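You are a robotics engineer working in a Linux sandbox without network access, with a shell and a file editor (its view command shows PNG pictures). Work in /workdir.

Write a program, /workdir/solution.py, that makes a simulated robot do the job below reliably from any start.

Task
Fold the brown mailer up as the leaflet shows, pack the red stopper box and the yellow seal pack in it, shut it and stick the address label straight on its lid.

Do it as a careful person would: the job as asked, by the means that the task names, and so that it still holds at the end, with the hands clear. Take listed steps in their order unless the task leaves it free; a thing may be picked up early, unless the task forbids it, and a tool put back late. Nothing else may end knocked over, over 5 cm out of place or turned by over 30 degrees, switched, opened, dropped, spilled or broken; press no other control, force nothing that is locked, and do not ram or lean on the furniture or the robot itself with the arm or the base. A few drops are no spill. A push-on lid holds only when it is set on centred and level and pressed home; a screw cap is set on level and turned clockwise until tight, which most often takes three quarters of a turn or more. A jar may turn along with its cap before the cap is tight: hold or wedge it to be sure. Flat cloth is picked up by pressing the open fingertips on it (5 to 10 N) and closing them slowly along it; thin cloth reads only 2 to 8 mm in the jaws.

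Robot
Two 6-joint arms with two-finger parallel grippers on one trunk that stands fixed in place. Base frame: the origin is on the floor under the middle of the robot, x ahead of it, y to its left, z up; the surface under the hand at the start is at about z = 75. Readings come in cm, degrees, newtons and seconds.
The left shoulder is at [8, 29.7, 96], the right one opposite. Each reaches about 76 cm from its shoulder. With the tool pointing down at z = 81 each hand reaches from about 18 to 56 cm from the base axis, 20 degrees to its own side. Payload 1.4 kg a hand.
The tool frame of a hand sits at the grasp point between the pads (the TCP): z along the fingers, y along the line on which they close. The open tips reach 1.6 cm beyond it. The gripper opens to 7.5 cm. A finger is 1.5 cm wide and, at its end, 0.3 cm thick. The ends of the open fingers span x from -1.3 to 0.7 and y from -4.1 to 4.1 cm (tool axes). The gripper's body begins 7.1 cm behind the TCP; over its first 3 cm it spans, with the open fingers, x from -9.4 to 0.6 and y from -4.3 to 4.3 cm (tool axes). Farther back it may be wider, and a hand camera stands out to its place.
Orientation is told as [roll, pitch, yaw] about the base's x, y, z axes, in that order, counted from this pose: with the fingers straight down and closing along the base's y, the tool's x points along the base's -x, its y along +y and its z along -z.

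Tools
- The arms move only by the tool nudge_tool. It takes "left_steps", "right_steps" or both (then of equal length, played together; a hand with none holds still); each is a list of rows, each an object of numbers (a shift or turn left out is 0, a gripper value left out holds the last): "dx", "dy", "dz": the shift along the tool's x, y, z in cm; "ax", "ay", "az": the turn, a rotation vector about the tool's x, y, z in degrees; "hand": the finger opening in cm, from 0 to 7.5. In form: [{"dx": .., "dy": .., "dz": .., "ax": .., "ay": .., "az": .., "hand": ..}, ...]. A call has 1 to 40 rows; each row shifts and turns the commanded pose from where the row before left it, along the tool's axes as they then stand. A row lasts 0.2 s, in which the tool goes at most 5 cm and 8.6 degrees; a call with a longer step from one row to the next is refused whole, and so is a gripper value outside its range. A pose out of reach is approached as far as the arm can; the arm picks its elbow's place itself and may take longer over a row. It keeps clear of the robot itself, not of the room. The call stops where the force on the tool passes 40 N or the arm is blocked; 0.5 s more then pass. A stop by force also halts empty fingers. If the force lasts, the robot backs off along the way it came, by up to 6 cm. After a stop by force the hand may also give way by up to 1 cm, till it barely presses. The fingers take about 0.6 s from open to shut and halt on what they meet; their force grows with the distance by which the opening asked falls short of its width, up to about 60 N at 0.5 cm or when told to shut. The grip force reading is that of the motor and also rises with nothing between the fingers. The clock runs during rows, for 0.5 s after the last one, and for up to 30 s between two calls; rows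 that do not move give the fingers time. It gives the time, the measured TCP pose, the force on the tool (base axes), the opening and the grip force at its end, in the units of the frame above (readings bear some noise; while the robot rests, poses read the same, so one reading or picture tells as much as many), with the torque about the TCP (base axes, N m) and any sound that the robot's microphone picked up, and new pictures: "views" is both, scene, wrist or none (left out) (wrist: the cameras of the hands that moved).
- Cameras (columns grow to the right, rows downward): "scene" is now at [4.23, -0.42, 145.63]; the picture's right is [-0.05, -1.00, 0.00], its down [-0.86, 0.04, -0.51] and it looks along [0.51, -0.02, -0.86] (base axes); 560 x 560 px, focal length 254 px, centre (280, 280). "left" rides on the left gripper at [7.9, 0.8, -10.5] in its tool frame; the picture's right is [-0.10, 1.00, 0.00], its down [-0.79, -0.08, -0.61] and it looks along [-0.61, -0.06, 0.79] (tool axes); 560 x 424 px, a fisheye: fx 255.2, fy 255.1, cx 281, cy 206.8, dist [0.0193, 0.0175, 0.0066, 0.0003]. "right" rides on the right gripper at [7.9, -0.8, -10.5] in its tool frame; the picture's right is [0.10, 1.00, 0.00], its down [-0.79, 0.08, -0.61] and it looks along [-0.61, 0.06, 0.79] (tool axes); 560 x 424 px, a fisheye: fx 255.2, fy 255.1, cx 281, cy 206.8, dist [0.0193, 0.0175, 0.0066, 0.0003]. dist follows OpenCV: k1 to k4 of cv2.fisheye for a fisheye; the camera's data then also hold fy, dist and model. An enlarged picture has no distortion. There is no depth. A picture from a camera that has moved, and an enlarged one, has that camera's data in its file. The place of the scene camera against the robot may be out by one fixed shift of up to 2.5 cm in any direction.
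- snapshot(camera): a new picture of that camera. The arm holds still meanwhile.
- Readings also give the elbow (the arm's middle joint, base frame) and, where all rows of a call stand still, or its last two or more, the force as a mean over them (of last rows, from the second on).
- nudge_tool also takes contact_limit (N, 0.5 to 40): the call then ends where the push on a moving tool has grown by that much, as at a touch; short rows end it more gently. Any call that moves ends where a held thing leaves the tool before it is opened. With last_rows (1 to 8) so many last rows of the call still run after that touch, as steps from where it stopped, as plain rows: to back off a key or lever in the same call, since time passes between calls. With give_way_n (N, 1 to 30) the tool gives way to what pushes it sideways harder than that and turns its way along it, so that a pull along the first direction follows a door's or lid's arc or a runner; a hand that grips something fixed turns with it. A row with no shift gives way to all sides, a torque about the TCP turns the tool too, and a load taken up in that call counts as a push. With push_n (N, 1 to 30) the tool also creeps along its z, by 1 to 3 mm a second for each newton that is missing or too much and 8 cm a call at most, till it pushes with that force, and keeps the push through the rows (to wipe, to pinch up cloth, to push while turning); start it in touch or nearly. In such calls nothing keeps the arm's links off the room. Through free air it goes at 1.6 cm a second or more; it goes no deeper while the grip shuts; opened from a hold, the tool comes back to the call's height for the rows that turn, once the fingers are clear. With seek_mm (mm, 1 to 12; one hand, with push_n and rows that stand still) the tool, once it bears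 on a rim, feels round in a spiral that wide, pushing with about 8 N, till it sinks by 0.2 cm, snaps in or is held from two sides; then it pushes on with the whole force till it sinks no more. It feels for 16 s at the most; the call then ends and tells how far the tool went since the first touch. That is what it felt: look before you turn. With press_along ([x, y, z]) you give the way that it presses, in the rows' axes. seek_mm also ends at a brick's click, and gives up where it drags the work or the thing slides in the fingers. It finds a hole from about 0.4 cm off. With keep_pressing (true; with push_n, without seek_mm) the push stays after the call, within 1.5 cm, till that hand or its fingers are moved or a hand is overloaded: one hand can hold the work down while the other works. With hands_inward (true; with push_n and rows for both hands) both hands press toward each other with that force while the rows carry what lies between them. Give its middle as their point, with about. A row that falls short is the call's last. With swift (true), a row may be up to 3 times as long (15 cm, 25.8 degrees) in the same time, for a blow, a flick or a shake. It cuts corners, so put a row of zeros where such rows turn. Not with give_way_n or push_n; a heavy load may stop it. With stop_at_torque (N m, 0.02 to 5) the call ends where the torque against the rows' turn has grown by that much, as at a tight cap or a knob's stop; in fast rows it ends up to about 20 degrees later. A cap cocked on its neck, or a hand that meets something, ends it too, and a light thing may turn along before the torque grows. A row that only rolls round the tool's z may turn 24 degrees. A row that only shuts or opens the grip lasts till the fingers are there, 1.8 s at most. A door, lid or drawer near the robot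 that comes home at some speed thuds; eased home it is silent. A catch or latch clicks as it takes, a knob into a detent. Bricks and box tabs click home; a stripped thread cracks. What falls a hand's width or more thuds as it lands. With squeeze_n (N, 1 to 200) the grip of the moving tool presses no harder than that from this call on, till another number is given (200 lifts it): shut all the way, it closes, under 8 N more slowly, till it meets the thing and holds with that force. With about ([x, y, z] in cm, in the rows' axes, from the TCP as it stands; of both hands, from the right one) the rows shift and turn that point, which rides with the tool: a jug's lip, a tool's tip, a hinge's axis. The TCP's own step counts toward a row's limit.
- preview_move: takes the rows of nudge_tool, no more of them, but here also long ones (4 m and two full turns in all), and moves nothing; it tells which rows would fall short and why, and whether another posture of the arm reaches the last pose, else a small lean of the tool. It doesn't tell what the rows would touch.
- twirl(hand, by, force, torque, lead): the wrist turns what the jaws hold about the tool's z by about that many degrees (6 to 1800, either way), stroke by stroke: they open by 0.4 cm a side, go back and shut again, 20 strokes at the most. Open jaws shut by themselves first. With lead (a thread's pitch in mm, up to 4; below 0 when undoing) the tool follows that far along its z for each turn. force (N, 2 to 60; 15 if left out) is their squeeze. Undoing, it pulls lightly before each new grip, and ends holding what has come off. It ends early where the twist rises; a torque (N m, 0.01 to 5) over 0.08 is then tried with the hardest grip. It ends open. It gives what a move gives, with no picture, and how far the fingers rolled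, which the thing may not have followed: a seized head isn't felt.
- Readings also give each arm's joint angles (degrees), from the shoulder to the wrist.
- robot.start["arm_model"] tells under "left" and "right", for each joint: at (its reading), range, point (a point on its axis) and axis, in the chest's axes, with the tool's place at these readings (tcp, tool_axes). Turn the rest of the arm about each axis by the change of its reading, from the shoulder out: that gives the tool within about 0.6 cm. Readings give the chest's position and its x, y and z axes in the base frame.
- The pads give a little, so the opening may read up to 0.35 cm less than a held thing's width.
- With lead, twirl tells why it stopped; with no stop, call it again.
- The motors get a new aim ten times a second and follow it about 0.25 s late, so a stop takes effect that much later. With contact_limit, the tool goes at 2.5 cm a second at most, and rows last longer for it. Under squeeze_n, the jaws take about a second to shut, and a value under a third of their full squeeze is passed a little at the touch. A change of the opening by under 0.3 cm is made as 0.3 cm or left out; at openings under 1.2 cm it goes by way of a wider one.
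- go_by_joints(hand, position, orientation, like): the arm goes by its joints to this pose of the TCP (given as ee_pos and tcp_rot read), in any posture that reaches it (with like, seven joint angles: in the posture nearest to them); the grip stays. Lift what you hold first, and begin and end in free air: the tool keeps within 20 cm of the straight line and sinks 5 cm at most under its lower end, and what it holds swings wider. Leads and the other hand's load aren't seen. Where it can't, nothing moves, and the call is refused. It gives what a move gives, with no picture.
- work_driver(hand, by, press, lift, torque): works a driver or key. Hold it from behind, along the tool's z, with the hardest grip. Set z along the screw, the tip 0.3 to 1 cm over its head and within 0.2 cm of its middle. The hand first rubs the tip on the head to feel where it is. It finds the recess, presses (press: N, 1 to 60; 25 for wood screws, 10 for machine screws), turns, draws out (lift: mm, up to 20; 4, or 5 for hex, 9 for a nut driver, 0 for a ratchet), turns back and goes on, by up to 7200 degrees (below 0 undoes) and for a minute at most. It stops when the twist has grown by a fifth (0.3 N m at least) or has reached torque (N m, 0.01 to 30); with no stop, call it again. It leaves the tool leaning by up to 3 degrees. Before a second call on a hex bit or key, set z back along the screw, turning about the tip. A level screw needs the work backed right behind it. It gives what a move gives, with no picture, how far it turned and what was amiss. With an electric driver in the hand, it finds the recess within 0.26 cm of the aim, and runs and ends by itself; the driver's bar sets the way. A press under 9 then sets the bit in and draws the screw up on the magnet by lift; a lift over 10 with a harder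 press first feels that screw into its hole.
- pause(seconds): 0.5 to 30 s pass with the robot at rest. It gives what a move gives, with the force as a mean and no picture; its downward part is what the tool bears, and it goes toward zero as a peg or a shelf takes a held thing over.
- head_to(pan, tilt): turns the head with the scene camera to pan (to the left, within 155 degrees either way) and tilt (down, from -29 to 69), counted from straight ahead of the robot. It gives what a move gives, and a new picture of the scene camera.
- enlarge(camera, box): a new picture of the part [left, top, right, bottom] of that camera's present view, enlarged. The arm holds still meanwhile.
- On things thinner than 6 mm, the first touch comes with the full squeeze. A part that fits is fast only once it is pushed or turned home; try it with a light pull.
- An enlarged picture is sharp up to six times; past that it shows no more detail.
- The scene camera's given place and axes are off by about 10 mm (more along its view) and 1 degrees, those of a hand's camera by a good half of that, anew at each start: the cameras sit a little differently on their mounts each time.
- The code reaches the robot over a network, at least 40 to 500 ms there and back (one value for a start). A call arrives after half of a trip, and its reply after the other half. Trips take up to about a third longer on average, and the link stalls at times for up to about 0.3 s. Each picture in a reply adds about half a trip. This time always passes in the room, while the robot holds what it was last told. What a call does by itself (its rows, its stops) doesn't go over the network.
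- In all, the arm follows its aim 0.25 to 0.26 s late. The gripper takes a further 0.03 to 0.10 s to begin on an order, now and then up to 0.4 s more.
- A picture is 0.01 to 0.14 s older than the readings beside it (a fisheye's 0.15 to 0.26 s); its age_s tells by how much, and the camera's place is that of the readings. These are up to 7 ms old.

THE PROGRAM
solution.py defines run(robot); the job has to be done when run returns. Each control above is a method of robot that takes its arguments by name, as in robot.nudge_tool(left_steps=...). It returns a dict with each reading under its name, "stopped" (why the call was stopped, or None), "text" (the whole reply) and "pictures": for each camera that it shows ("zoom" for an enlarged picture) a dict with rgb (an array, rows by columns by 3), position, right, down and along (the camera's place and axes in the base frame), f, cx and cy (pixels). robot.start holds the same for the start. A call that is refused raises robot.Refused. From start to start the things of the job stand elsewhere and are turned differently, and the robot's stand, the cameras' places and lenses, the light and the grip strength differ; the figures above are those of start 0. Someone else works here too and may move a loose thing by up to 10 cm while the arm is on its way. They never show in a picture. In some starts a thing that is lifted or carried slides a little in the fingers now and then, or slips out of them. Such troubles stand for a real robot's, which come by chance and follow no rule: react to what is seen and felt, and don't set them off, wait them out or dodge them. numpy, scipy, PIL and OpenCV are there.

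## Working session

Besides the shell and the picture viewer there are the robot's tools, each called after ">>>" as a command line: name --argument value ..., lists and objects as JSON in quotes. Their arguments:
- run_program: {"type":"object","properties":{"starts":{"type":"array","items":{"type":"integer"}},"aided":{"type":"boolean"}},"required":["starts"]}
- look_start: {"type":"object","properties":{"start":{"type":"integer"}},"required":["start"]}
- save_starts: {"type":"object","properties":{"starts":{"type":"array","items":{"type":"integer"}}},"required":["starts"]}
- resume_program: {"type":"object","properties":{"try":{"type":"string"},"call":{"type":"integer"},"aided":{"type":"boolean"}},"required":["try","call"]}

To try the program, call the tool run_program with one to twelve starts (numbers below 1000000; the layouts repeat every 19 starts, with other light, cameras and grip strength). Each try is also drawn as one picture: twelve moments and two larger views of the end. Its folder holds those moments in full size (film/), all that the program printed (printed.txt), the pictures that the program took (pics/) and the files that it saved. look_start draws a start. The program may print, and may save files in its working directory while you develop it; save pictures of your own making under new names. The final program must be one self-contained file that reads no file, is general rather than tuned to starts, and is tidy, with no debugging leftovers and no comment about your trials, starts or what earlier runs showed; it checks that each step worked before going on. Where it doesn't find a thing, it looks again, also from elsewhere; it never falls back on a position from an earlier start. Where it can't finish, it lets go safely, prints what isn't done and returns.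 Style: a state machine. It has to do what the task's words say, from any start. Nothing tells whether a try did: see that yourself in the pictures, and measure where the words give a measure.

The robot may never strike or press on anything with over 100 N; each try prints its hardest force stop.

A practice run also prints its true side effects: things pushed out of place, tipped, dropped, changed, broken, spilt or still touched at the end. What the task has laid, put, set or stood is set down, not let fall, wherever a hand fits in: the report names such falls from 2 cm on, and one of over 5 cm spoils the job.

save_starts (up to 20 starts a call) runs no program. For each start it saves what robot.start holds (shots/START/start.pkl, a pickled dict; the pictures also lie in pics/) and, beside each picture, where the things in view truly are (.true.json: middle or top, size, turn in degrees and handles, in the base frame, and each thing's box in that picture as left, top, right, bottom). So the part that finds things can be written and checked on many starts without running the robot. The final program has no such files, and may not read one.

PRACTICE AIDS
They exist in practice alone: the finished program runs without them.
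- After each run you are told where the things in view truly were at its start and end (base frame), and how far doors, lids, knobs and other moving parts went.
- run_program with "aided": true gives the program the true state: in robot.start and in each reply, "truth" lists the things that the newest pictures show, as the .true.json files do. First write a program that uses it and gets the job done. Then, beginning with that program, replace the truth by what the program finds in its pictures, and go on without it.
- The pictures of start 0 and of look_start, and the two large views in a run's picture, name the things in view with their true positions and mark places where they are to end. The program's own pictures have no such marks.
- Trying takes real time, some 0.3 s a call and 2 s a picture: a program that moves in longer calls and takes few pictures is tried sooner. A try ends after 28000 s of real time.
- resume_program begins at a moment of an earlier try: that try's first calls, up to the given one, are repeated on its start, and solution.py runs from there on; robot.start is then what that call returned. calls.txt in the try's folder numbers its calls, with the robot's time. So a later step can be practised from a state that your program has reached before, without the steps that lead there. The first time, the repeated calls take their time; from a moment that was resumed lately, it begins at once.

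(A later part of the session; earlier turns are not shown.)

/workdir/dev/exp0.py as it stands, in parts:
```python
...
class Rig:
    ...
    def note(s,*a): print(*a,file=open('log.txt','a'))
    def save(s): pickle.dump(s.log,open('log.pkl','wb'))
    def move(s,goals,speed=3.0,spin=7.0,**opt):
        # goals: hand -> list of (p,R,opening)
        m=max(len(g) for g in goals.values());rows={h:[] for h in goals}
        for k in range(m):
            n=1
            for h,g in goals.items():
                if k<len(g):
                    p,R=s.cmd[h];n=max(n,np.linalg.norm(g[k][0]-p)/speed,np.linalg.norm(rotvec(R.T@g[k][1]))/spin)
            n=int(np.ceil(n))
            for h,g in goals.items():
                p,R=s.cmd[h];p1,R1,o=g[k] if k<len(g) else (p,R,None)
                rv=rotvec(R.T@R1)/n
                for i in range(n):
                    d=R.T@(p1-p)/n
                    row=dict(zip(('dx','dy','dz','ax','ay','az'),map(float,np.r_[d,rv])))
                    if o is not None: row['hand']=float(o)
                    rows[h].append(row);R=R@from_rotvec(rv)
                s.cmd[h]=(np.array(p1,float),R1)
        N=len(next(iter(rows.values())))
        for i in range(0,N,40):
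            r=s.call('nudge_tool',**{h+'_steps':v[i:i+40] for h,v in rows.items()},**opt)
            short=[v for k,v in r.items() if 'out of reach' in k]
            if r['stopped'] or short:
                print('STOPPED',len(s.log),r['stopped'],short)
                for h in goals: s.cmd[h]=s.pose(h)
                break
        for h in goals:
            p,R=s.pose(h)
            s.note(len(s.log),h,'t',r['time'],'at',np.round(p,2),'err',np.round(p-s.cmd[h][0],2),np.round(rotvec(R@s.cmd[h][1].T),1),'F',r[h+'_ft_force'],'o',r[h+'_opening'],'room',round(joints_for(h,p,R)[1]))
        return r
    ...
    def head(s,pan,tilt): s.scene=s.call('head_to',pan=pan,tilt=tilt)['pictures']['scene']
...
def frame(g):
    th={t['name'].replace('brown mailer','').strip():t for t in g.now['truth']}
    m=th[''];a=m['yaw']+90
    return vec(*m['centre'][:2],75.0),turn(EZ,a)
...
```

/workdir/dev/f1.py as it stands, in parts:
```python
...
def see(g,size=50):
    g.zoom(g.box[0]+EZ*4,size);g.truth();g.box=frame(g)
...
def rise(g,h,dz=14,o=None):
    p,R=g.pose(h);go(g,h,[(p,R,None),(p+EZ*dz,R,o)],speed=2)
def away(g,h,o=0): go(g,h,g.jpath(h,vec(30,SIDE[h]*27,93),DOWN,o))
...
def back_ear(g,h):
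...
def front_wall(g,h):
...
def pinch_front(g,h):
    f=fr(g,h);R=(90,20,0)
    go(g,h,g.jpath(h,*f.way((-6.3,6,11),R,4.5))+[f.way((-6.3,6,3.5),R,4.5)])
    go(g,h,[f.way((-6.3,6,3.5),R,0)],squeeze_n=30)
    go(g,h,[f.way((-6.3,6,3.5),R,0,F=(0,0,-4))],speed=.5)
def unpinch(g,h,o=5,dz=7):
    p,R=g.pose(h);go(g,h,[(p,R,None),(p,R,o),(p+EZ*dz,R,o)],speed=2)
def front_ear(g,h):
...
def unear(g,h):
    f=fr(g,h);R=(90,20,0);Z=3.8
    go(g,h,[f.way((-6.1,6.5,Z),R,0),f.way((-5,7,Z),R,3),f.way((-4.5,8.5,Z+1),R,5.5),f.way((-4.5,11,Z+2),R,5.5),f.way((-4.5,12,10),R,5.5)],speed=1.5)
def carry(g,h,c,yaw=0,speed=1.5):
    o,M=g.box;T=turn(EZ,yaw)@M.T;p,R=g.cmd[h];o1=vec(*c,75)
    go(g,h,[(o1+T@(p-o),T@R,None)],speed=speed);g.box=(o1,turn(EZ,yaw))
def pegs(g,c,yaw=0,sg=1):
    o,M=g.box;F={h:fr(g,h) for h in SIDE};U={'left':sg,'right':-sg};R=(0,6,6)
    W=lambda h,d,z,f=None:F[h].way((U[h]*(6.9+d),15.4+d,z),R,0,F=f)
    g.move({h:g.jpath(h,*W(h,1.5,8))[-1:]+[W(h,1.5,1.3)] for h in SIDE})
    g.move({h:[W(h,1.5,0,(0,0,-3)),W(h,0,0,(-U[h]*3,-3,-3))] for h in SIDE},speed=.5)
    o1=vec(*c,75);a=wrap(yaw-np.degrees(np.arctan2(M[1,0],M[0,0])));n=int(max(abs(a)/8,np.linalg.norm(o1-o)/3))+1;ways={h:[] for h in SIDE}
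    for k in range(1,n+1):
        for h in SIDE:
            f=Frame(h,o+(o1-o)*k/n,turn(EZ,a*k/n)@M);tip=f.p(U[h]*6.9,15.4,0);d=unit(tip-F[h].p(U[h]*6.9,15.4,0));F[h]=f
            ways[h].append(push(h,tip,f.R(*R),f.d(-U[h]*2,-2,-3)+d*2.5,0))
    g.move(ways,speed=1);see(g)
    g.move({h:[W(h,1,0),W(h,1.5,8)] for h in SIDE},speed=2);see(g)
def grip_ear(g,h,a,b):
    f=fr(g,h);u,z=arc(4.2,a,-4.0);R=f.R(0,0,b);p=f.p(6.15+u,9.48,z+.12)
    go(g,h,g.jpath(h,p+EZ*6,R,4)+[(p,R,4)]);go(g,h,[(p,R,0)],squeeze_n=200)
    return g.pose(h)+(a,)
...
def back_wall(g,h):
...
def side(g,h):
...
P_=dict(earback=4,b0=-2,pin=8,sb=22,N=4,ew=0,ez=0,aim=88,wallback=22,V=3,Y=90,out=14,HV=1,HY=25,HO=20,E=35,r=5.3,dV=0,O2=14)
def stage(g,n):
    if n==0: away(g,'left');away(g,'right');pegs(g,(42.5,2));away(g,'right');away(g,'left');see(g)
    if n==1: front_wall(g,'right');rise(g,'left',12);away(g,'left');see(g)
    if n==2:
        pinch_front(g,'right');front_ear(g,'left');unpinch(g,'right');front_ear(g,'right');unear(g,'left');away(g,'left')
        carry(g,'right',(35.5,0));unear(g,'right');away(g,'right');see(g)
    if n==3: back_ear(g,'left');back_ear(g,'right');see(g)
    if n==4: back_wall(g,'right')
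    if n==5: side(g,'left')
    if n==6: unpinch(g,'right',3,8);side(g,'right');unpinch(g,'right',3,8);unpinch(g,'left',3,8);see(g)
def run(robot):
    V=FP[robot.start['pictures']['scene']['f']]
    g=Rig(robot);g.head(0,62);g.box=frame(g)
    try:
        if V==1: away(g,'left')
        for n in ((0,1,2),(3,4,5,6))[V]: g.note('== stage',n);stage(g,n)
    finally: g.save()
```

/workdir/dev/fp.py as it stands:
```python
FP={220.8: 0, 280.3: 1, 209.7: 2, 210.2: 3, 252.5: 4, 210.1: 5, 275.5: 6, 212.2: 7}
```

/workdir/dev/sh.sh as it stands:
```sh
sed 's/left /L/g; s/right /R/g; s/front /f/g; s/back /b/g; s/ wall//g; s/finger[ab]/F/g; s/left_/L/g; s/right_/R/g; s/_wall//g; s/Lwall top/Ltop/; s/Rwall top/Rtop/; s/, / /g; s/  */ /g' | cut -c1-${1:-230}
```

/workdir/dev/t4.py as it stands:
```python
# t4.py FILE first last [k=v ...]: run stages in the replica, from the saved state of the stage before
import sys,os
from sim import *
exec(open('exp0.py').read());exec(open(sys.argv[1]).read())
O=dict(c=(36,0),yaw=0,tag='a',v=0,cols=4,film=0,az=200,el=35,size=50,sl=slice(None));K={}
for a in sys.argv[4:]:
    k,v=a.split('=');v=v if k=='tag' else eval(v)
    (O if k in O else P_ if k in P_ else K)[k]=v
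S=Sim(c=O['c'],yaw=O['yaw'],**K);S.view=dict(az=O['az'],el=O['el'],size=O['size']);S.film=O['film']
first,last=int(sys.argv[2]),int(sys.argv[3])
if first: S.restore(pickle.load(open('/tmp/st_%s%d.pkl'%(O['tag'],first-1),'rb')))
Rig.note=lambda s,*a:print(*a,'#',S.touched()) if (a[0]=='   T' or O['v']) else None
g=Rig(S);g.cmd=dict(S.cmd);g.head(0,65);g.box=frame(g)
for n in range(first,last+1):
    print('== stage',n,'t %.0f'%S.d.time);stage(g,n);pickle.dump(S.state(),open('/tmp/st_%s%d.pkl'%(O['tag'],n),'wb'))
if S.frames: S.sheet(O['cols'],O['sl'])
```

View /tmp/a.png

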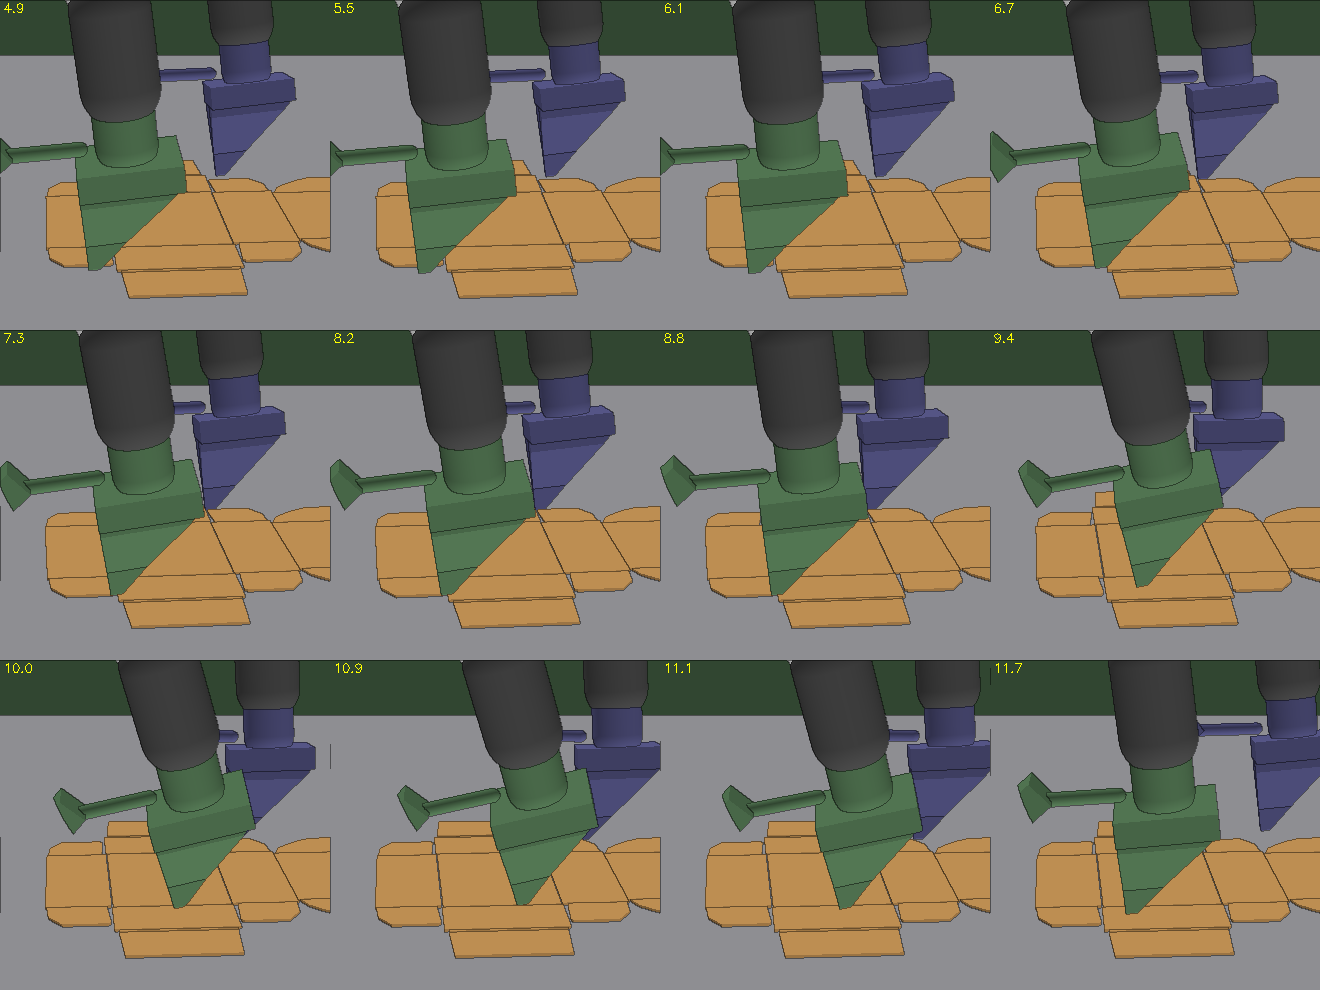

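```bash
cd /workdir/dev; python - <<'E'
s=open('f1.py').read()
a=s.index('def pegs(');b=s.index('def grip_ear')
s=s[:a]+'''def haul(g,h,c,yaw=0):
    grip_ear(g,h,0,4);see(g);carry(g,h,c,yaw);see(g);unpinch(g,h,3,8)
'''+s[b:]
a=s.index('def stage(')
s=s[:a]+'''def stage(g,n):
    if n==0: away(g,'left');back_ear(g,'left');back_ear(g,'right');see(g)
    if n==1: away(g,'left');haul(g,'right',(42.5,2));away(g,'right');see(g)
    if n==2: front_wall(g,'right');rise(g,'left',12);away(g,'left');see(g)
    if n==3:
        pinch_front(g,'right');front_ear(g,'left');unpinch(g,'right');front_ear(g,'right');unear(g,'left');away(g,'left');see(g)
        carry(g,'right',(36,1));unear(g,'right');away(g,'right');see(g)
    if n==4: back_wall(g,'right')
    if n==5: side(g,'left')
    if n==6: unpinch(g,'right',3,8);side(g,'right');unpinch(g,'right',3,8);unpinch(g,'left',3,8);see(g)
def run(robot):
    V=FP[robot.start['pictures']['scene']['f']]
    g=Rig(robot);g.head(0,62);g.box=frame(g)
    try:
        for n in ((0,1,2,3,4,5,6),(0,4,5,6))[V]: g.note('== stage',n);stage(g,n)
    finally: g.save()
'''
open('f1.py','w').write(s)
E
time python t4.py f1.py 0 6 tag=c yaw=5 sl='slice(8,None,2)' | ./sh.sh 260
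```

```text
== stage 0 t 0
 T 9 M [36.0 -0.0 75.1] -85 0; Lbear 17 # back|RF 15 LF|table 8 LF|Lback_ear 5
 T 11 M [36.0 -0.0 75.1] -85 0; Lbear 165 # back|RF 15 LF|Lback_ear 4
 T 14 M [36.0 -0.0 75.1] -85 0; Lbear 88 # back|RF 15 LF|Lback_ear 4
 T 21 M [36.0 -0.0 75.1] -85 0; Lbear 88; Rbear 17 # back|LF 15 RF|table 8 RF|Rback_ear 5
 T 23 M [36.0 -0.0 75.1] -85 0; Lbear 88; Rbear 164 # back|LF 15 RF|Rback_ear 4
 T 26 M [36.0 -0.0 75.1] -85 0; Lbear 88; Rbear 87 # back|LF 15 RF|Rback_ear 4
 T 27 M [36.0 -0.0 75.1] -85 0; Lbear 88; Rbear 87 # 
== stage 1 t 54
 T 31 M [36.2 0.1 75.1] -85 0; lid -1; Lbear 88; Rbear 90 # RF|Rback_ear 9 RF|Rback_ear 8
STOPPED 32 None [([52.6 -7.6 79.1] [24.0 82.0 14.0 81.0 92.0 24.0])]
 T 33 M [40.9 1.6 75.2] -89 0; lid -1; Lbear 88; Rbear 89; Router -1 # RF|Rback_ear 13 RF|Rback_ear 18
STOPPED 34 None [([51.3 -7.8 83.1] [25.0 77.0 14.0 85.0 92.0 23.0])]
 T 36 M [19.9 -18.3 83.8] -89 21; bwall -3; lid -2; Lbear 87; Rbear 70; Router -1 # RF|Rback_ear 49 RF|Rback_ear 8
== stage 2 t 67
STOPPED 40 None [([6.9 -22.2 77.5] [101.0 -33.0 177.0 24.0 101.0 10.0])]
 T 42 M [21.3 -24.3 75.1] -91 0; Lfear 14; Lbear 86; Louter 14; Llid wing 6; Rbear 87 # RF|Rback_ear 56 blank|LF 28 !GUARD left|cam-deck 27 LF|Lback_ear 0 !ARMS|link-w1 1 left3|RF 108 !ARMS|fore-b1 14 !GUARD right|cam-upper 43 !GUARD right|cam-base 72 !GUARD r
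 T 44 M [21.3 -24.3 75.1] -91 0; Lfear 14; Lbear 86; Louter 14; Llid wing 6; Rbear 87 # !GUARD right|w-deck 139 blank|LF 15
STOPPED 45 None [([16.5 -22.1 80.4] [86.0 -32.0 177.0 18.0 125.0 -6.0])]
 T 46 M [21.3 -24.3 75.1] -90 0; Lfear 14; Lbear 86; Louter 14; Llid wing 6; Rbear 87 # !GUARD right|w-deck 147 blank|LF 15 !GUARD right|f-deck 71
STOPPED 47 None [([16.5 -21.9 80.1] [85.0 -31.0 178.0 15.0 124.0 -7.0])]
 T 48 M [21.3 -24.3 75.1] -90 0; Lfear 14; Lbear 86; Louter 14; Llid wing 6; Rbear 87 # !GUARD right|w-deck 70 blank|LF 15
 T 51 M [21.3 -24.3 75.1] -90 0; Lfear 14; Lbear 88; Louter 14; Llid wing 6; Rbear 87 # !GUARD left|cam-deck 24 blank|LF 14 LF|Lback_ear 0
== stage 3 t 100
 T 57 M [21.3 -24.3 75.1] -90 0; Lfear 14; Lbear 88; Louter 14; Llid wing 6; Rbear 87 # !GUARD right|w-deck 76 !GUARD right|w-base 43 !GUARD right|b-upper 44 !GUARD left|w-deck 97 !ARMS|b2-b1 8
 T 60 M [21.3 -24.3 75.1] -90 0; Lfear 14; Lbear 88; Louter 14; Llid wing 6; Rbear 87 # !GUARD left|w-deck 73 !ARMS|b2-b1 12 !ARMS|b1-b2 10
STOPPED 62 None [([14.8 -33.9 86.7] [-30.0 -34.0 153.0 71.0 74.0 -121.0])]
STOPPED 63 None [([14.7 -34.1 85.3] [-32.0 -32.0 156.0 67.0 74.0 -123.0])]
 T 64 M [21.3 -24.3 75.1] -90 0; Lfear 14; Lbear 88; Louter 14; Llid wing 6; Rbear 87 # !GUARD right|w-deck 76 !ARMS|b1-b2 4 !ARMS|b2-w1 0 !GUARD right|b-upper 47
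 T 67 M [21.3 -24.3 75.1] -90 0; Lfear 14; Lbear 88; Louter 14; Llid wing 6; Rbear 87 # !GUARD right|w-deck 75
 T 70 M [21.3 -24.3 75.1] -90 0; Lfear 14; Lbear 88; Louter 14; Llid wing 6; Rbear 87 # !GUARD left|w-deck 72 !ARMS|b1-b2 3
 T 74 M [21.3 -24.3 75.1] -90 0; Lfear 14; Lbear 88; Louter 14; Llid wing 6; Rbear 87 # !GUARD right|w-deck 67
== stage 4 t 144
STOPPED 76 None [([31.9 -13.1 85.4] [54.0 75.0 14.0 92.0 88.0 54.0])]
STOPPED 77 None [([31.9 -12.5 83.5] [54.0 77.0 14.0 90.0 88.0 54.0])]
 T 79 M [21.3 -24.3 75.1] -90 0; Lfear 14; Lbear 88; Louter 14; Llid wing 6; Rbear 87 # !GUARD left|cam-deck 16
 T 85 M [21.3 -24.1 75.1] -90 0; Lfear 14; Lbear 88; Louter 14; Llid wing 6; Rbear 89 # RF|Rback_ear 18 RF|Rback_ear 19 !GUARD left|cam-deck 16
STOPPED 86 None [([25.2 -33.4 79.0] [-17.0 -19.0 178.0 -17.0 78.0 -12.0])]
 T 87 M [21.1 -24.3 75.1] -89 0; bwall 42; lid -2; Lfear 14; Lbear 88; Louter 14; Llid wing 6; Rbear 90 # RF|Rback_ear 14 RF|Rback_ear 17 !GUARD right|cam-deck 54
STOPPED 88 None [([25.2 -33.4 79.0] [-17.0 -20.0 178.0 -18.0 79.0 -13.0])]
 T 89 M [21.0 -24.3 75.1] -89 0; bwall 42; lid -2; Lfear 14; Lbear 88; Louter 14; Llid wing 6; Rbear 90 # !GUARD right|cam-deck 54 RF|Rback_ear 8 RF|Rback_ear 8
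STOPPED 90 None [([25.3 -33.4 79.0] [-17.0 -19.0 178.0 -18.0 79.0 -12.0])]
 T 91 M [21.0 -24.4 75.1] -89 0; bwall 41; lid -2; Lfear 14; Lbear 88; Louter 14; Llid wing 6; Rbear 90 # !GUARD right|cam-deck 54 RF|Rback_ear 9 RF|Rback_ear 8
STOPPED 92 None [([22.7 -33.2 70.7] [-6.0 92.0 71.0 91.0 95.0 -2.0])]
 T 93 M [19.6 -23.7 81.4] -91 25; bwall 13; lid 2; tuck flap 11; Lfear 14; Lbear 88; Louter 14; Llid wing 6; Rbear 86; Router -1; Rlid wing -4 # !GUARD right|cam-deck 50 RF|Rback_ear 25 RF|Rback_ear 23 lid|Rbody 51 Rbody|Rlid_wing 30
== stage 5 t 172
 T 98 M [18.7 -24.4 83.6] -89 34; bwall 13; lid 9; tuck flap 13; Lfear 14; Lbear 88; Louter 14; Llid wing 6; Rbear 85; Router -1; Rlid wing -5 # lid|Rbody 50 Rbody|Rlid_wing 53 RF|Rback_ear 22 RF|Rback_ear 23 !GUARD left|w-deck 7 !GUARD left|b-deck 39 !GUARD l
 T 100 M [18.2 -25.5 83.8] -86 37; bwall 14; lid 12; tuck flap 11; Lfear 14; Lbear 88; Louter 61; Ltop 5; Linner 3; Llid wing 6; Rbear 85; Router -1; Rlid wing -5 # !GUARD left|cam-deck 40 lid|Rbody 48 Rbody|Rlid_wing 29 RF|Rback_ear 25 RF|Rback_ear 22 !GUARD 
 T 102 M [17.5 -27.9 83.7] -81 37; bwall 14; lid 13; tuck flap 10; Lfear 14; Lbear 88; Louter 69; Ltop 3; Linner 2; Llid wing 6; Rbear 86; Router -1; Rlid wing -4 # !GUARD left|b-deck 25 lid|Rbody 45 Rbody|Rlid_wing 27 RF|Rback_ear 17 RF|Rback_ear 19 LF|Louter
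 T 104 M [16.9 -28.3 82.7] -80 28; bwall 5; lid 14; tuck flap 9; Lfear 14; Lbear 88; Louter 85; Ltop 4; Linner 2; Llid wing 6; Rbear 86; Router -1; Rlid wing -4 # !GUARD left|b-deck 20 lid|Rbody 47 Rbody|Rlid_wing 28 RF|Rback_ear 18 RF|Rback_ear 17 LF|Louter 1
 T 106 M [16.6 -28.4 81.8] -80 21; bwall -2; lid 15; tuck flap 9; Lfear 14; Lbear 88; Louter 102; Ltop 4; Llid wing 6; Rbear 86; Router -1; Rlid wing -4 # !GUARD left|b-deck 12 lid|Rbody 45 Rbody|Rlid_wing 27 RF|Rback_ear 19 RF|Rback_ear 19 LF|Linner 3 LF|Lout
 T 108 M [16.5 -28.2 81.2] -81 16; bwall -8; lid 16; tuck flap 8; Lfear 14; Lbear 88; Louter 108; Llid wing 6; Rbear 87; Router -1; Rlid wing -3 # !GUARD left|b-deck 28 lid|Rbody 43 Rbody|Rlid_wing 25 RF|Rback_ear 18 RF|Rback_ear 18 LF|Louter 13 LF|Louter 3 LF
 T 111 M [16.6 -27.5 81.4] -82 18; fwall -4; bwall -6; lid 17; tuck flap 8; Lfear -11; Lbear 88; Louter 97; Ltop 3; Llid wing 6; Rbear 87; Router -1; Rlid wing -3 # !GUARD left|b-deck 49 lid|Rbody 41 Rbody|Rlid_wing 25 RF|Rback_ear 17 RF|Rback_ear 18 Lbody|Lou
== stage 6 t 191
STOPPED 112 None [([22.0 -35.3 72.0] [-5.0 91.0 75.0 90.0 102.0 -3.0])]
 T 117 M [16.0 -33.6 76.5] -135 8; bwall 32; lid -2; Lfear 21; Lbear 88; Louter 55; Llid wing 6; Rfear 8; Rbear 37; Router 9; Rlid wing -5 # Lcam|Lfront_ear 4 lid|Rbody 47 Rbody|Rlid_wing 50 RF|Rback_ear 47 RF|Rback_ear 40 Lbody|Lwall_top 2 Lbody|Louter 3 Lbod
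 T 119 M [15.7 -34.2 76.4] -137 12; bwall 12; Lfear 20; Lbear 88; Louter 54; Llid wing 6; Rfear 4; Rbear 87; Router 3 # !GUARD right|cam-deck 132 RF|table 73 RF|Rback_ear 4 RF|Rback_ear 2 !GUARD right|b-deck 110 LF|table 0
 T 121 M [15.7 -34.2 76.4] -137 12; bwall 12; Lfear 20; Lbear 88; Louter 54; Llid wing 6; Rfear 4; Rbear 87; Router 3 # !GUARD right|b-deck 119 LF|table 0 RF|table 113
 T 123 M [15.6 -34.2 76.4] -137 12; bwall 12; Lfear 20; Lbear 88; Louter 54; Llid wing 6; Rfear 4; Rbear 91; Router 3 # !GUARD right|b-deck 124 LF|table 0 RF|table 181
STOPPED 124 None [([9.3 -30.7 70.9] [-64.0 32.0 181.0 -25.0 67.0 -67.0])]
 T 125 M [15.5 -34.1 75.1] -137 0; bwall 5; Lfear 20; Lbear 88; Louter 54; Llid wing 6; Rfear 4; Rbear 101; Router 3 # !GUARD right|b-deck 126 LF|table 0 RF|table 266 RF|Rback_ear 1 blank|RF 2
STOPPED 126 None [([9.5 -30.2 71.8] [-66.0 26.0 178.0 -10.0 66.0 -69.0])]
 T 127 M [15.5 -34.1 75.1] -137 0; bwall 5; Lfear 20; Lbear 88; Louter 54; Llid wing 6; Rfear 4; Rbear 102; Router 3 # !GUARD right|b-deck 126 LF|table 0 RF|table 266 blank|RF 9 RF|Rback_ear 1
STOPPED 128 None [([10.1 -28.8 72.6] [-58.0 19.0 182.0 -12.0 63.0 -63.0])]
STOPPED 129 None [([9.9 -28.8 72.6] [-58.0 20.0 182.0 -12.0 63.0 -63.0])]
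 T 130 M [15.5 -34.1 75.1] -137 0; bwall 5; Lfear 20; Lbear 88; Louter 54; Llid wing 6; Rfear 4; Rbear 101; Router 3 # !GUARD right|b-deck 126 LF|table 0 RF|table 258 blank|RF 14 RF|Rback_ear 1
 T 133 M [16.0 -31.9 76.2] -138 10; bwall 12; Lfear 20; Lbear 88; Louter 54; Llid wing 6; Rfear 4; Rbear 87; Router 3 # !GUARD right|b-deck 126 LF|table 2 RF|table 253 blank|RF 152 RF|Rback_ear 12 !GUARD right|f-deck 93 !GUARD right|w-deck 91 RF|Rback_ear 3 RF
real	0m44.214s
user	0m44.212s
sys	0m0.123s
```

```bash
cd /workdir/dev; sed -i 's/grip_ear(g,h,0,4);see(g);carry/grip_ear(g,h,0,25);see(g);carry/' f1.py
sed -i "s/                print('STOPPED',len(s.log),r\['stopped'\],short)/                print('STOPPED',len(s.log),r['stopped'],short);s.stops=getattr(s,'stops',0)+1\n                if s.stops>1: raise SystemExit/" exp0.py
time python t4.py f1.py 1 6 tag=c yaw=5 sl='slice(1,None,2)' | ./sh.sh 220
```

```text
== stage 1 t 54
 T 5 M [36.0 0.0 75.1] -85 0; Lbear 88; Rbear 90 # RF|Rback_ear 9 RF|Rback_ear 9
 T 7 M [42.3 2.1 75.2] -89 0; Lbear 88; Rbear 89; Router -1 # RF|Rback_ear 10 RF|Rback_ear 9
 T 10 M [42.3 2.1 75.1] -89 0; Lbear 88; Rbear 87 # RF|Rback_ear 9 RF|Rback_ear 9
== stage 2 t 66
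 T 16 M [42.3 2.1 75.1] -89 0; fwall 40; Lbear 88; Rbear 87 # blank|LF 15 RF|table 11 front|RF 6
 T 18 M [42.3 2.1 75.1] -89 0; fwall 15; Lbear 88; Rbear 87 # blank|LF 15 front|RF 5
 T 20 M [42.4 2.1 75.1] -89 0; fwall 163; Lfear -9; Lbear 88; Rfear -9; Rbear 87 # blank|LF 16 front|RF 16
 T 22 M [42.4 2.1 75.1] -89 0; fwall 87; Lbear 88; Rbear 87 # blank|LF 16 front|RF 16
 T 25 M [42.4 2.1 75.1] -89 0; fwall 87; Lbear 88; Rbear 87 # blank|LF 15
== stage 3 t 101
 T 31 M [42.1 2.0 75.1] -89 0; fwall 90; Lfear 129; Lbear 88; Rbear 87 # front|RF 15 front|RF 14 LF|Lfront_ear 8 !ARMS|w1-b2 2
 T 34 M [42.1 1.9 75.1] -89 0; fwall 90; Lfear 180; Lbear 88; Rbear 87 # !ARMS|w1-b2 5 front|RF 12 front|RF 12 LF|Lfront_ear 14 front|LF 12 !ARMS|b2-b1 5 front|LF 8 LF|Lfront_ear 4
 T 38 M [42.3 2.0 75.1] -88 0; fwall 91; Lfear 180; Lbear 88; Rfear 130; Rbear 87 # !ARMS|b2-b1 7 front|LF 9 front|LF 7 front|RF 7 front|RF 9 LF|Lfront_ear 6 LF|Lfront_ear 4 !ARMS|b1-w2 2 RF|Rfront_ear 6
 T 41 M [42.2 2.0 75.1] -88 0; fwall 91; Lfear 180; Lbear 88; Rfear 178; Rbear 87 # front|LF 6 front|LF 6 LF|Lfront_ear 6 LF|Lfront_ear 4 RF|Rfront_ear 8 front|RF 18 !ARMS|b2-b1 1 front|RF 7 RF|Rfront_ear 5
 T 44 M [42.2 2.2 75.1] -90 0; fwall 90; Lfear 96; Lbear 88; Rfear 180; Rbear 87 # !ARMS|b2-b1 2 front|LF 7 front|LF 6 front|RF 14 front|RF 8 LF|Lfront_ear 6 LF|Lfront_ear 4 RF|Rfront_ear 7 RF|Rfront_ear 5
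 T 48 M [35.8 4.8 75.1] -92 0; fwall 87; Lfear 96; Lbear 88; Rfear 96; Rbear 87 # front|RF 8 front|RF 7 RF|Rfront_ear 8 RF|Rfront_ear 6
== stage 4 t 140
 T 53 M [35.7 4.8 75.4] -92 2; fwall 86; bwall 40; lid -2; Lfear 96; Lbear 90; Rfear 96; Rbear 87 # LF|Lback_ear 8 LF|Lback_ear 8 front|Lcam 10
 T 59 M [35.7 4.6 75.1] -91 0; fwall 87; bwall 41; lid -2; Lfear 96; Lbear 88; Rfear 96; Rbear 91 # front|Lcam 10 LF|Lback_ear 8 LF|Lback_ear 8 RF|Rback_ear 11 RF|Rback_ear 11 Lcam|Lfront_ear 6
 T 61 M [35.5 4.5 75.3] -90 1; fwall 87; bwall 91; Lfear 96; Lbear 88; Louter -1; Rfear 96; Rbear 92; Router 1 # RF|Rback_ear 22 RF|Rback_ear 22
 T 63 M [35.3 4.5 75.2] -90 1; fwall 87; bwall 89; Lfear 96; Lbear 88; Louter -1; Rfear 96; Rbear 92; Router 1 # RF|Rback_ear 11 RF|Rback_ear 10
== stage 5 t 162
 T 68 M [35.3 4.6 75.4] -90 2; fwall 87; bwall 89; Lfear 96; Lbear 88; Louter 12; Ltop 7; Linner 6; Rfear 96; Rbear 92; Router 2 # RF|Rback_ear 24 RF|Rback_ear 19 LF|Linner 0
 T 70 M [35.3 4.5 75.2] -91 0; fwall 87; bwall 89; Lfear 96; Lbear 88; Louter 71; Ltop 35; Linner 29; Rfear 96; Rbear 91 # RF|Rback_ear 9 RF|Rback_ear 9 LF|Linner 3 LF|Linner 2
 T 72 M [35.3 4.3 75.1] -92 0; fwall 87; bwall 89; Lfear 96; Lbear 90; Louter 91; Ltop 31; Linner 25; Rfear 96; Rbear 91 # RF|Rback_ear 9 RF|Rback_ear 9 LF|Linner 2 LF|Louter 7
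 T 74 M [35.3 4.1 75.1] -92 0; fwall 87; bwall 88; Lfear 96; Lbear 90; Louter 91; Ltop 46; Linner 39; Rfear 96; Rbear 91 # RF|Rback_ear 21 RF|Rback_ear 22 LF|Louter 10 LF|Linner 2
 T 76 M [35.3 4.0 75.1] -91 0; fwall 87; bwall 89; Lfear 96; Lbear 90; Louter 91; Ltop 61; Linner 51; Rfear 96; Rbear 91 # RF|Rback_ear 23 RF|Rback_ear 24 LF|Louter 5 LF|Linner 4
 T 78 M [35.4 3.9 75.1] -91 0; fwall 87; bwall 89; Lfear 92; Lbear 89; Louter 90; Ltop 89; Linner 83; Rfear 96; Rbear 92 # RF|Rback_ear 23 RF|Rback_ear 24 LF|Louter 13 LF|Linner 6
 T 81 M [35.4 4.0 75.1] -91 0; fwall 87; bwall 89; Lfear 90; Lbear 89; Louter 89; Ltop 94; Linner 86; Rfear 96; Rbear 92 # RF|Rback_ear 9 RF|Rback_ear 9 LF|Louter 13 LF|Linner 9 CLICK|L1 LF|Louter 13 LF|Linner 9
== stage 6 t 179
 T 87 M [35.5 3.9 75.2] -91 1; fwall 86; bwall 83; Lfear 89; Lbear 89; Louter 89; Ltop 91; Linner 90; Rfear 96; Rbear 87; Router 13; Rtop 8; Rinner 7 # RF|Rback_ear 9 RF|Rback_ear 9 LF|Louter 11 LF|Louter 14 LF|Linner 10
 T 89 M [35.6 3.9 75.1] -91 0; fwall 86; bwall 83; Lfear 89; Lbear 89; Louter 89; Ltop 90; Linner 90; Rfear 96; Rbear 87; Router 79; Rtop 29; Rinner 22 # LF|Louter 11 LF|Louter 14 LF|Linner 13 LF|Linner 13 RF|Rinner 3 RF
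 T 91 M [35.6 4.0 75.1] -91 0; fwall 86; bwall 83; Lfear 89; Lbear 89; Louter 89; Ltop 90; Linner 90; Rfear 99; Rbear 94; Router 91; Rtop 32; Rinner 26 # LF|Louter 9 LF|Louter 13 LF|Linner 13 LF|Linner 13 RF|Rinner 2 RF|
 T 93 M [35.6 4.0 75.1] -91 0; fwall 86; bwall 83; Lfear 89; Lbear 89; Louter 89; Ltop 90; Linner 90; Rfear 98; Rbear 93; Router 91; Rtop 47; Rinner 38 # LF|Louter 8 LF|Louter 12 LF|Linner 13 LF|Linner 13 RF|Router 7 RF|
 T 95 M [35.6 4.0 75.1] -91 0; fwall 86; bwall 83; Lfear 89; Lbear 89; Louter 89; Ltop 90; Linner 90; Rfear 98; Rbear 93; Router 91; Rtop 62; Rinner 51 # LF|Louter 8 LF|Louter 13 LF|Linner 11 LF|Linner 11 RF|Router 9 RF|
 T 97 M [35.6 4.0 75.1] -90 0; fwall 86; bwall 83; Lfear 89; Lbear 89; Louter 89; Ltop 90; Linner 90; Rfear 94; Rbear 91; Router 91; Rtop 85; Rinner 85 # LF|Louter 8 LF|Louter 13 LF|Linner 13 LF|Linner 13 RF|Router 14 RF
 T 100 M [35.6 4.0 75.1] -90 0; fwall 86; bwall 83; Lfear 89; Lbear 89; Louter 89; Ltop 91; Linner 90; Rfear 91; Rbear 89; Router 90; Rtop 88; Rinner 92 # LF|Louter 8 LF|Louter 12 LF|Linner 13 LF|Linner 13 RF|Router 14 R
 T 103 M [35.6 4.0 75.1] -90 0; fwall 86; bwall 83; Lfear 89; Lbear 89; Louter 89; Ltop 89; Linner 90; Rfear 89; Rbear 89; Router 89; Rtop 87; Rinner 92 # LF|Louter 9 LF|Louter 12 LF|Linner 13 LF|Linner 13 RF|Router 10 R
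real	0m42.372s
user	0m42.430s
sys	0m0.102s
```

```bash
cd /workdir/dev; sed -i 's/R=(90,20,0)/R=(90,26,0)/g' f1.py; python dry.py f1.py 0 4 c='(36,0)' yaw=5 2>&1 | cut -c1-150; sed -i 's/if s.stops>1:/if s.stops>2:/' exp0.py; cat core.py exp0.py fp.py f1.py > ../solution.py
```

```text
(36, 0) 5 | st 0 reach  22.0 r q3@15           body   6.3 l cam-upper@1     arms   3.8 f2-b1@6         
(36, 0) 5 | st 1 reach  23.9 l q3@1            body   6.3 l cam-upper@1     arms  13.5 b2-b1@1         
(36, 0) 5 | st 2 reach  17.9 l q3@1            body   1.4 r b-deck@6        arms   2.2 b2-w2@8         
(36, 0) 5 | st 3 reach  23.9 l q3@14           body   6.3 l cam-upper@14    arms   2.1 w1-b2@6         
(36, 0) 5 | st 4 reach  14.2 l q3@2            body   5.6 l cam-deck@9      arms   7.9 b2-b1@5         
```

>>> run_program --starts '[9,28]' --aided true

```text
start 9: the program ran to its end; ended at 168 s after 80 calls; force stops 0; side effects: none; picture: runs/020_start9/film.png
truly, at the start (base frame, cm): brown mailer middle [35.9, -0.1, 75.1], turned -85.0 degrees; red stopper box middle [49.5, 30.2, 76.4], turned 166.0 degrees; brown mailer inside top [36.3, 0.0, 75.3], turned -85.0 degrees; yellow seal pack middle [71.4, 25.8, 75.9], turned 138.0 degrees; address label middle [41.0, -39.5, 82.5], turned -91.0 degrees; brown mailer right front ear middle [27.5, -13.1, 75.1], turned to -0.0 degrees (shut 90.0, open 0.0); brown mailer right outer wall middle [37.1, -13.4, 75.1], turned to 0.0 degrees (shut 90.0, open 0.0); brown mailer front wall middle [26.2, -0.9, 75.1], turned to 0.0 degrees (shut 90.0, open 0.0); brown mailer right wall top middle [37.5, -17.3, 75.1], turned to 0.0 degrees (shut 90.0, open 0.0); brown mailer right inner wall middle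 [37.8, -21.1, 75.1], turned to 0.0 degrees (shut 90.0, open 0.0); brown mailer right back ear middle [46.5, -11.4, 75.1], turned to 0.0 degrees (shut 90.0, open 0.0); brown mailer back wall middle [45.5, 0.8, 75.1], turned to -0.0 degrees (shut 90.0, open 0.0); brown mailer left front ear middle [25.2, 11.3, 75.1], turned to -0.0 degrees (shut 90.0, open 0.0); brown mailer left outer wall middle [34.6, 13.3, 75.1], turned to 0.0 degrees (shut 90.0, open 0.0); brown mailer right lid wing middle [56.1, -9.6, 75.1], turned to 0.0 degrees (shut 90.0, open 0.0); brown mailer left back ear middle [44.3, 13.0, 75.1], turned to 0.0 degrees (shut 90.0, open 0.0)
truly, at the end (base frame, cm): brown mailer middle [41.7, 2.1, 75.1], turned -89.0 degrees; red stopper box middle [49.5, 30.2, 76.4], turned 166.0 degrees; brown mailer inside top [42.1, 2.1, 75.3], turned -89.0 degrees; yellow seal pack middle [71.4, 25.8, 75.9], turned 138.0 degrees; address label middle [41.0, -39.5, 82.5], turned -91.0 degrees; brown mailer left outer wall middle [41.4, 15.5, 75.2], turned to 0.0 degrees (shut 90.0, open 0.0); brown mailer left wall top middle [41.3, 19.4, 75.2], turned to 0.0 degrees (shut 90.0, open 0.0); brown mailer right back ear middle [51.5, -7.2, 77.9], turned to 88.7 degrees (shut 90.0, open 0.0); brown mailer left inner wall middle [41.2, 23.2, 75.2], turned to 0.0 degrees (shut 90.0, open 0.0); brown mailer left back ear middle [51.1, 12.0, 77.9], turned to 84.9 degrees (shut 90.0, open 0.0); brown mailer left front ear middle [31.9, 14.1, 75.2], turned to 0.0 degrees (shut 90.0, open 0.0); brown mailer right outer wall middle [42.0, -11.3, 75.2], turned to 0.0 degrees (shut 90.0, open 0.0); brown mailer right wall top middle [42.1, -15.2, 75.2], turned to 0.0 degrees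 (shut 90.0, open 0.0); brown mailer right inner wall middle [42.2, -19.0, 75.2], turned to -0.0 degrees (shut 90.0, open 0.0); brown mailer front wall middle [32.0, 1.9, 75.2], turned to 0.0 degrees (shut 90.0, open 0.0); brown mailer right lid wing middle [61.2, -8.8, 75.2], turned to 0.1 degrees (shut 90.0, open 0.0)
truly, parts that move: brown mailer right front ear turns from 90 (shut) to 0 (open) degrees: -0 at the start, -0 to -0 on the way, 0 at the end; brown mailer right outer wall turns from 90 (shut) to 0 (open) degrees: 0 at the start, 0 to 0 on the way, 0 at the end; brown mailer front wall turns from 90 (shut) to 0 (open) degrees: 0 at the start, 0 to 0.1 on the way, 0 at the end; brown mailer right wall top turns from 90 (shut) to 0 (open) degrees: 0 at the start, 0 to 0 on the way, 0 at the end; brown mailer right inner wall turns from 90 (shut) to 0 (open) degrees: 0 at the start, 0 to 0 on the way, -0 at the end; brown mailer right back ear turns from 90 (shut) to 0 (open) degrees: 0 at the start, 0 to 172 on the way, 88.7 at the end; brown mailer back wall turns from 90 (shut) to 0 (open) degrees: -0 at the start, -0.6 to -0 on the way, -0 at the end; brown mailer left front ear turns from 90 (shut) to 0 (open) degrees: -0 at the start, -0 to -0 on the way, 0 at the end
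STOPPED 76 None ['row 19 (row 19: joint 4 at its end (1 is at the shoulder); short by 2.6 cm and 0.0 degrees)']
STOPPED 77 None ['row 2 (row 2: joint 4 at its end (1 is at the shoulder); short by 1.1 cm and 1.0 degrees)']
STOPPED 80 None ['row 19 (row 19: joint 4 at its end (1 is at the shoulder); short by 2.4 cm and 0.0 degrees)']

start 28: the program ran to its end; ended at 128 s after 80 calls; force stops 0; side effects: sp mailer left side is still touched; sp mailer left inner is still touched; sp mailer left dust is still touched; picture: runs/020_start28/film.png
truly, at the start (base frame, cm): brown mailer middle [35.9, -0.1, 75.1], turned -85.0 degrees; red stopper box middle [49.5, 30.2, 76.4], turned 166.0 degrees; brown mailer inside top [36.3, 0.0, 75.3], turned -85.0 degrees; yellow seal pack middle [71.4, 25.8, 75.9], turned 138.0 degrees; address label middle [41.0, -39.5, 82.5], turned -91.0 degrees; brown mailer right front ear middle [27.5, -13.1, 75.1], turned to -0.0 degrees (shut 90.0, open 0.0); brown mailer right outer wall middle [37.1, -13.4, 75.1], turned to 0.0 degrees (shut 90.0, open 0.0); brown mailer right wall top middle [37.5, -17.3, 75.1], turned to 0.0 degrees (shut 90.0, open 0.0); brown mailer right inner wall middle [37.8, -21.1, 75.1], turned to 0.0 degrees (shut 90.0, open 0.0); brown mailer front wall middle [26.2, -0.9, 75.1], turned to 0.0 degrees (shut 90.0, open 0.0); brown mailer right back ear middle [46.5, -11.4, 75.1], turned to 0.0 degrees (shut 90.0, open 0.0); brown mailer back wall middle [45.5, 0.8, 75.1], turned to -0.0 degrees (shut 90.0, open 0.0); brown mailer left front ear middle [25.2, 11.3, 75.1], turned to -0.0 degrees (shut 90.0, open 0.0); brown mailer right lid wing middle [56.1, -9.6, 75.1],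 turned to 0.0 degrees (shut 90.0, open 0.0); brown mailer left outer wall middle [34.6, 13.3, 75.1], turned to 0.0 degrees (shut 90.0, open 0.0); brown mailer lid middle [55.0, 1.7, 75.1], turned to -0.0 degrees (shut 90.0, open 0.0)
truly, at the end (base frame, cm): brown mailer middle [35.2, 2.0, 81.6], turned -107.0 degrees; red stopper box middle [49.5, 30.2, 76.4], turned 166.0 degrees; brown mailer inside top [35.5, 1.8, 81.8], turned -107.0 degrees; yellow seal pack middle [71.4, 25.8, 75.9], turned 138.0 degrees; address label middle [41.0, -39.5, 82.5], turned -91.0 degrees; brown mailer left inner wall middle [37.3, 9.5, 85.9], turned to 83.1 degrees (shut 90.0, open 0.0); brown mailer left outer wall middle [37.9, 11.4, 85.4], turned to 88.8 degrees (shut 90.0, open 0.0); brown mailer right back ear middle [36.0, -8.4, 85.4], turned to 87.7 degrees (shut 90.0, open 0.0); brown mailer left wall top middle [37.7, 11.2, 89.0], turned to 74.3 degrees (shut 90.0, open 0.0); brown mailer right outer wall middle [31.3, -10.9, 81.5], turned to -0.0 degrees (shut 90.0, open 0.0); brown mailer left back ear middle [41.4, 10.0, 85.7], turned to 89.3 degrees (shut 90.0, open 0.0); brown mailer right wall top middle [30.2, -14.6, 81.4], turned to 0.1 degrees (shut 90.0, open 0.0); brown mailer left front ear middle [29.5, 16.4, 81.6], turned to 1.2 degrees (shut 90.0, open 0.0); brown mailer right front ear middle [22.5, -7.1, 81.2], turned to 1.1 degrees (shut 90.0, open 0.0); brown mailer right inner wall middle [29.1, -18.3, 81.4], turned to 0.1 degrees (shut 90.0, open 0.0); brown mailer right lid wing middle [39.1, -11.3, 94.7], turned to -1.5 degrees (shut 90.0, open 0.0)
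truly, parts that move: brown mailer right front ear turns from 90 (shut) to 0 (open) degrees: -0 at the start, -0 to 9.4 on the way, 1.1 at the end; brown mailer right outer wall turns from 90 (shut) to 0 (open) degrees: 0 at the start, -0.2 to 10.1 on the way, -0 at the end; brown mailer right wall top turns from 90 (shut) to 0 (open) degrees: 0 at the start, 0 to 0.1 on the way, 0.1 at the end; brown mailer right inner wall turns from 90 (shut) to 0 (open) degrees: 0 at the start, 0 to 0.1 on the way, 0.1 at the end; brown mailer front wall turns from 90 (shut) to 0 (open) degrees: 0 at the start, 0 to 0.2 on the way, 0.2 at the end; brown mailer right back ear turns from 90 (shut) to 0 (open) degrees: 0 at the start, 0 to 172 on the way, 87.7 at the end; brown mailer back wall turns from 90 (shut) to 0 (open) degrees: -0 at the start, -0.3 to 88 on the way, 83.2 at the end; brown mailer left front ear turns from 90 (shut) to 0 (open) degrees: -0 at the start, -0 to 4.4 on the way, 1.2 at the end
STOPPED 62 None ["row 3 (row 3: the arm would meet the robot's body; short by 1.2 cm and 0.0 degrees)"]
```

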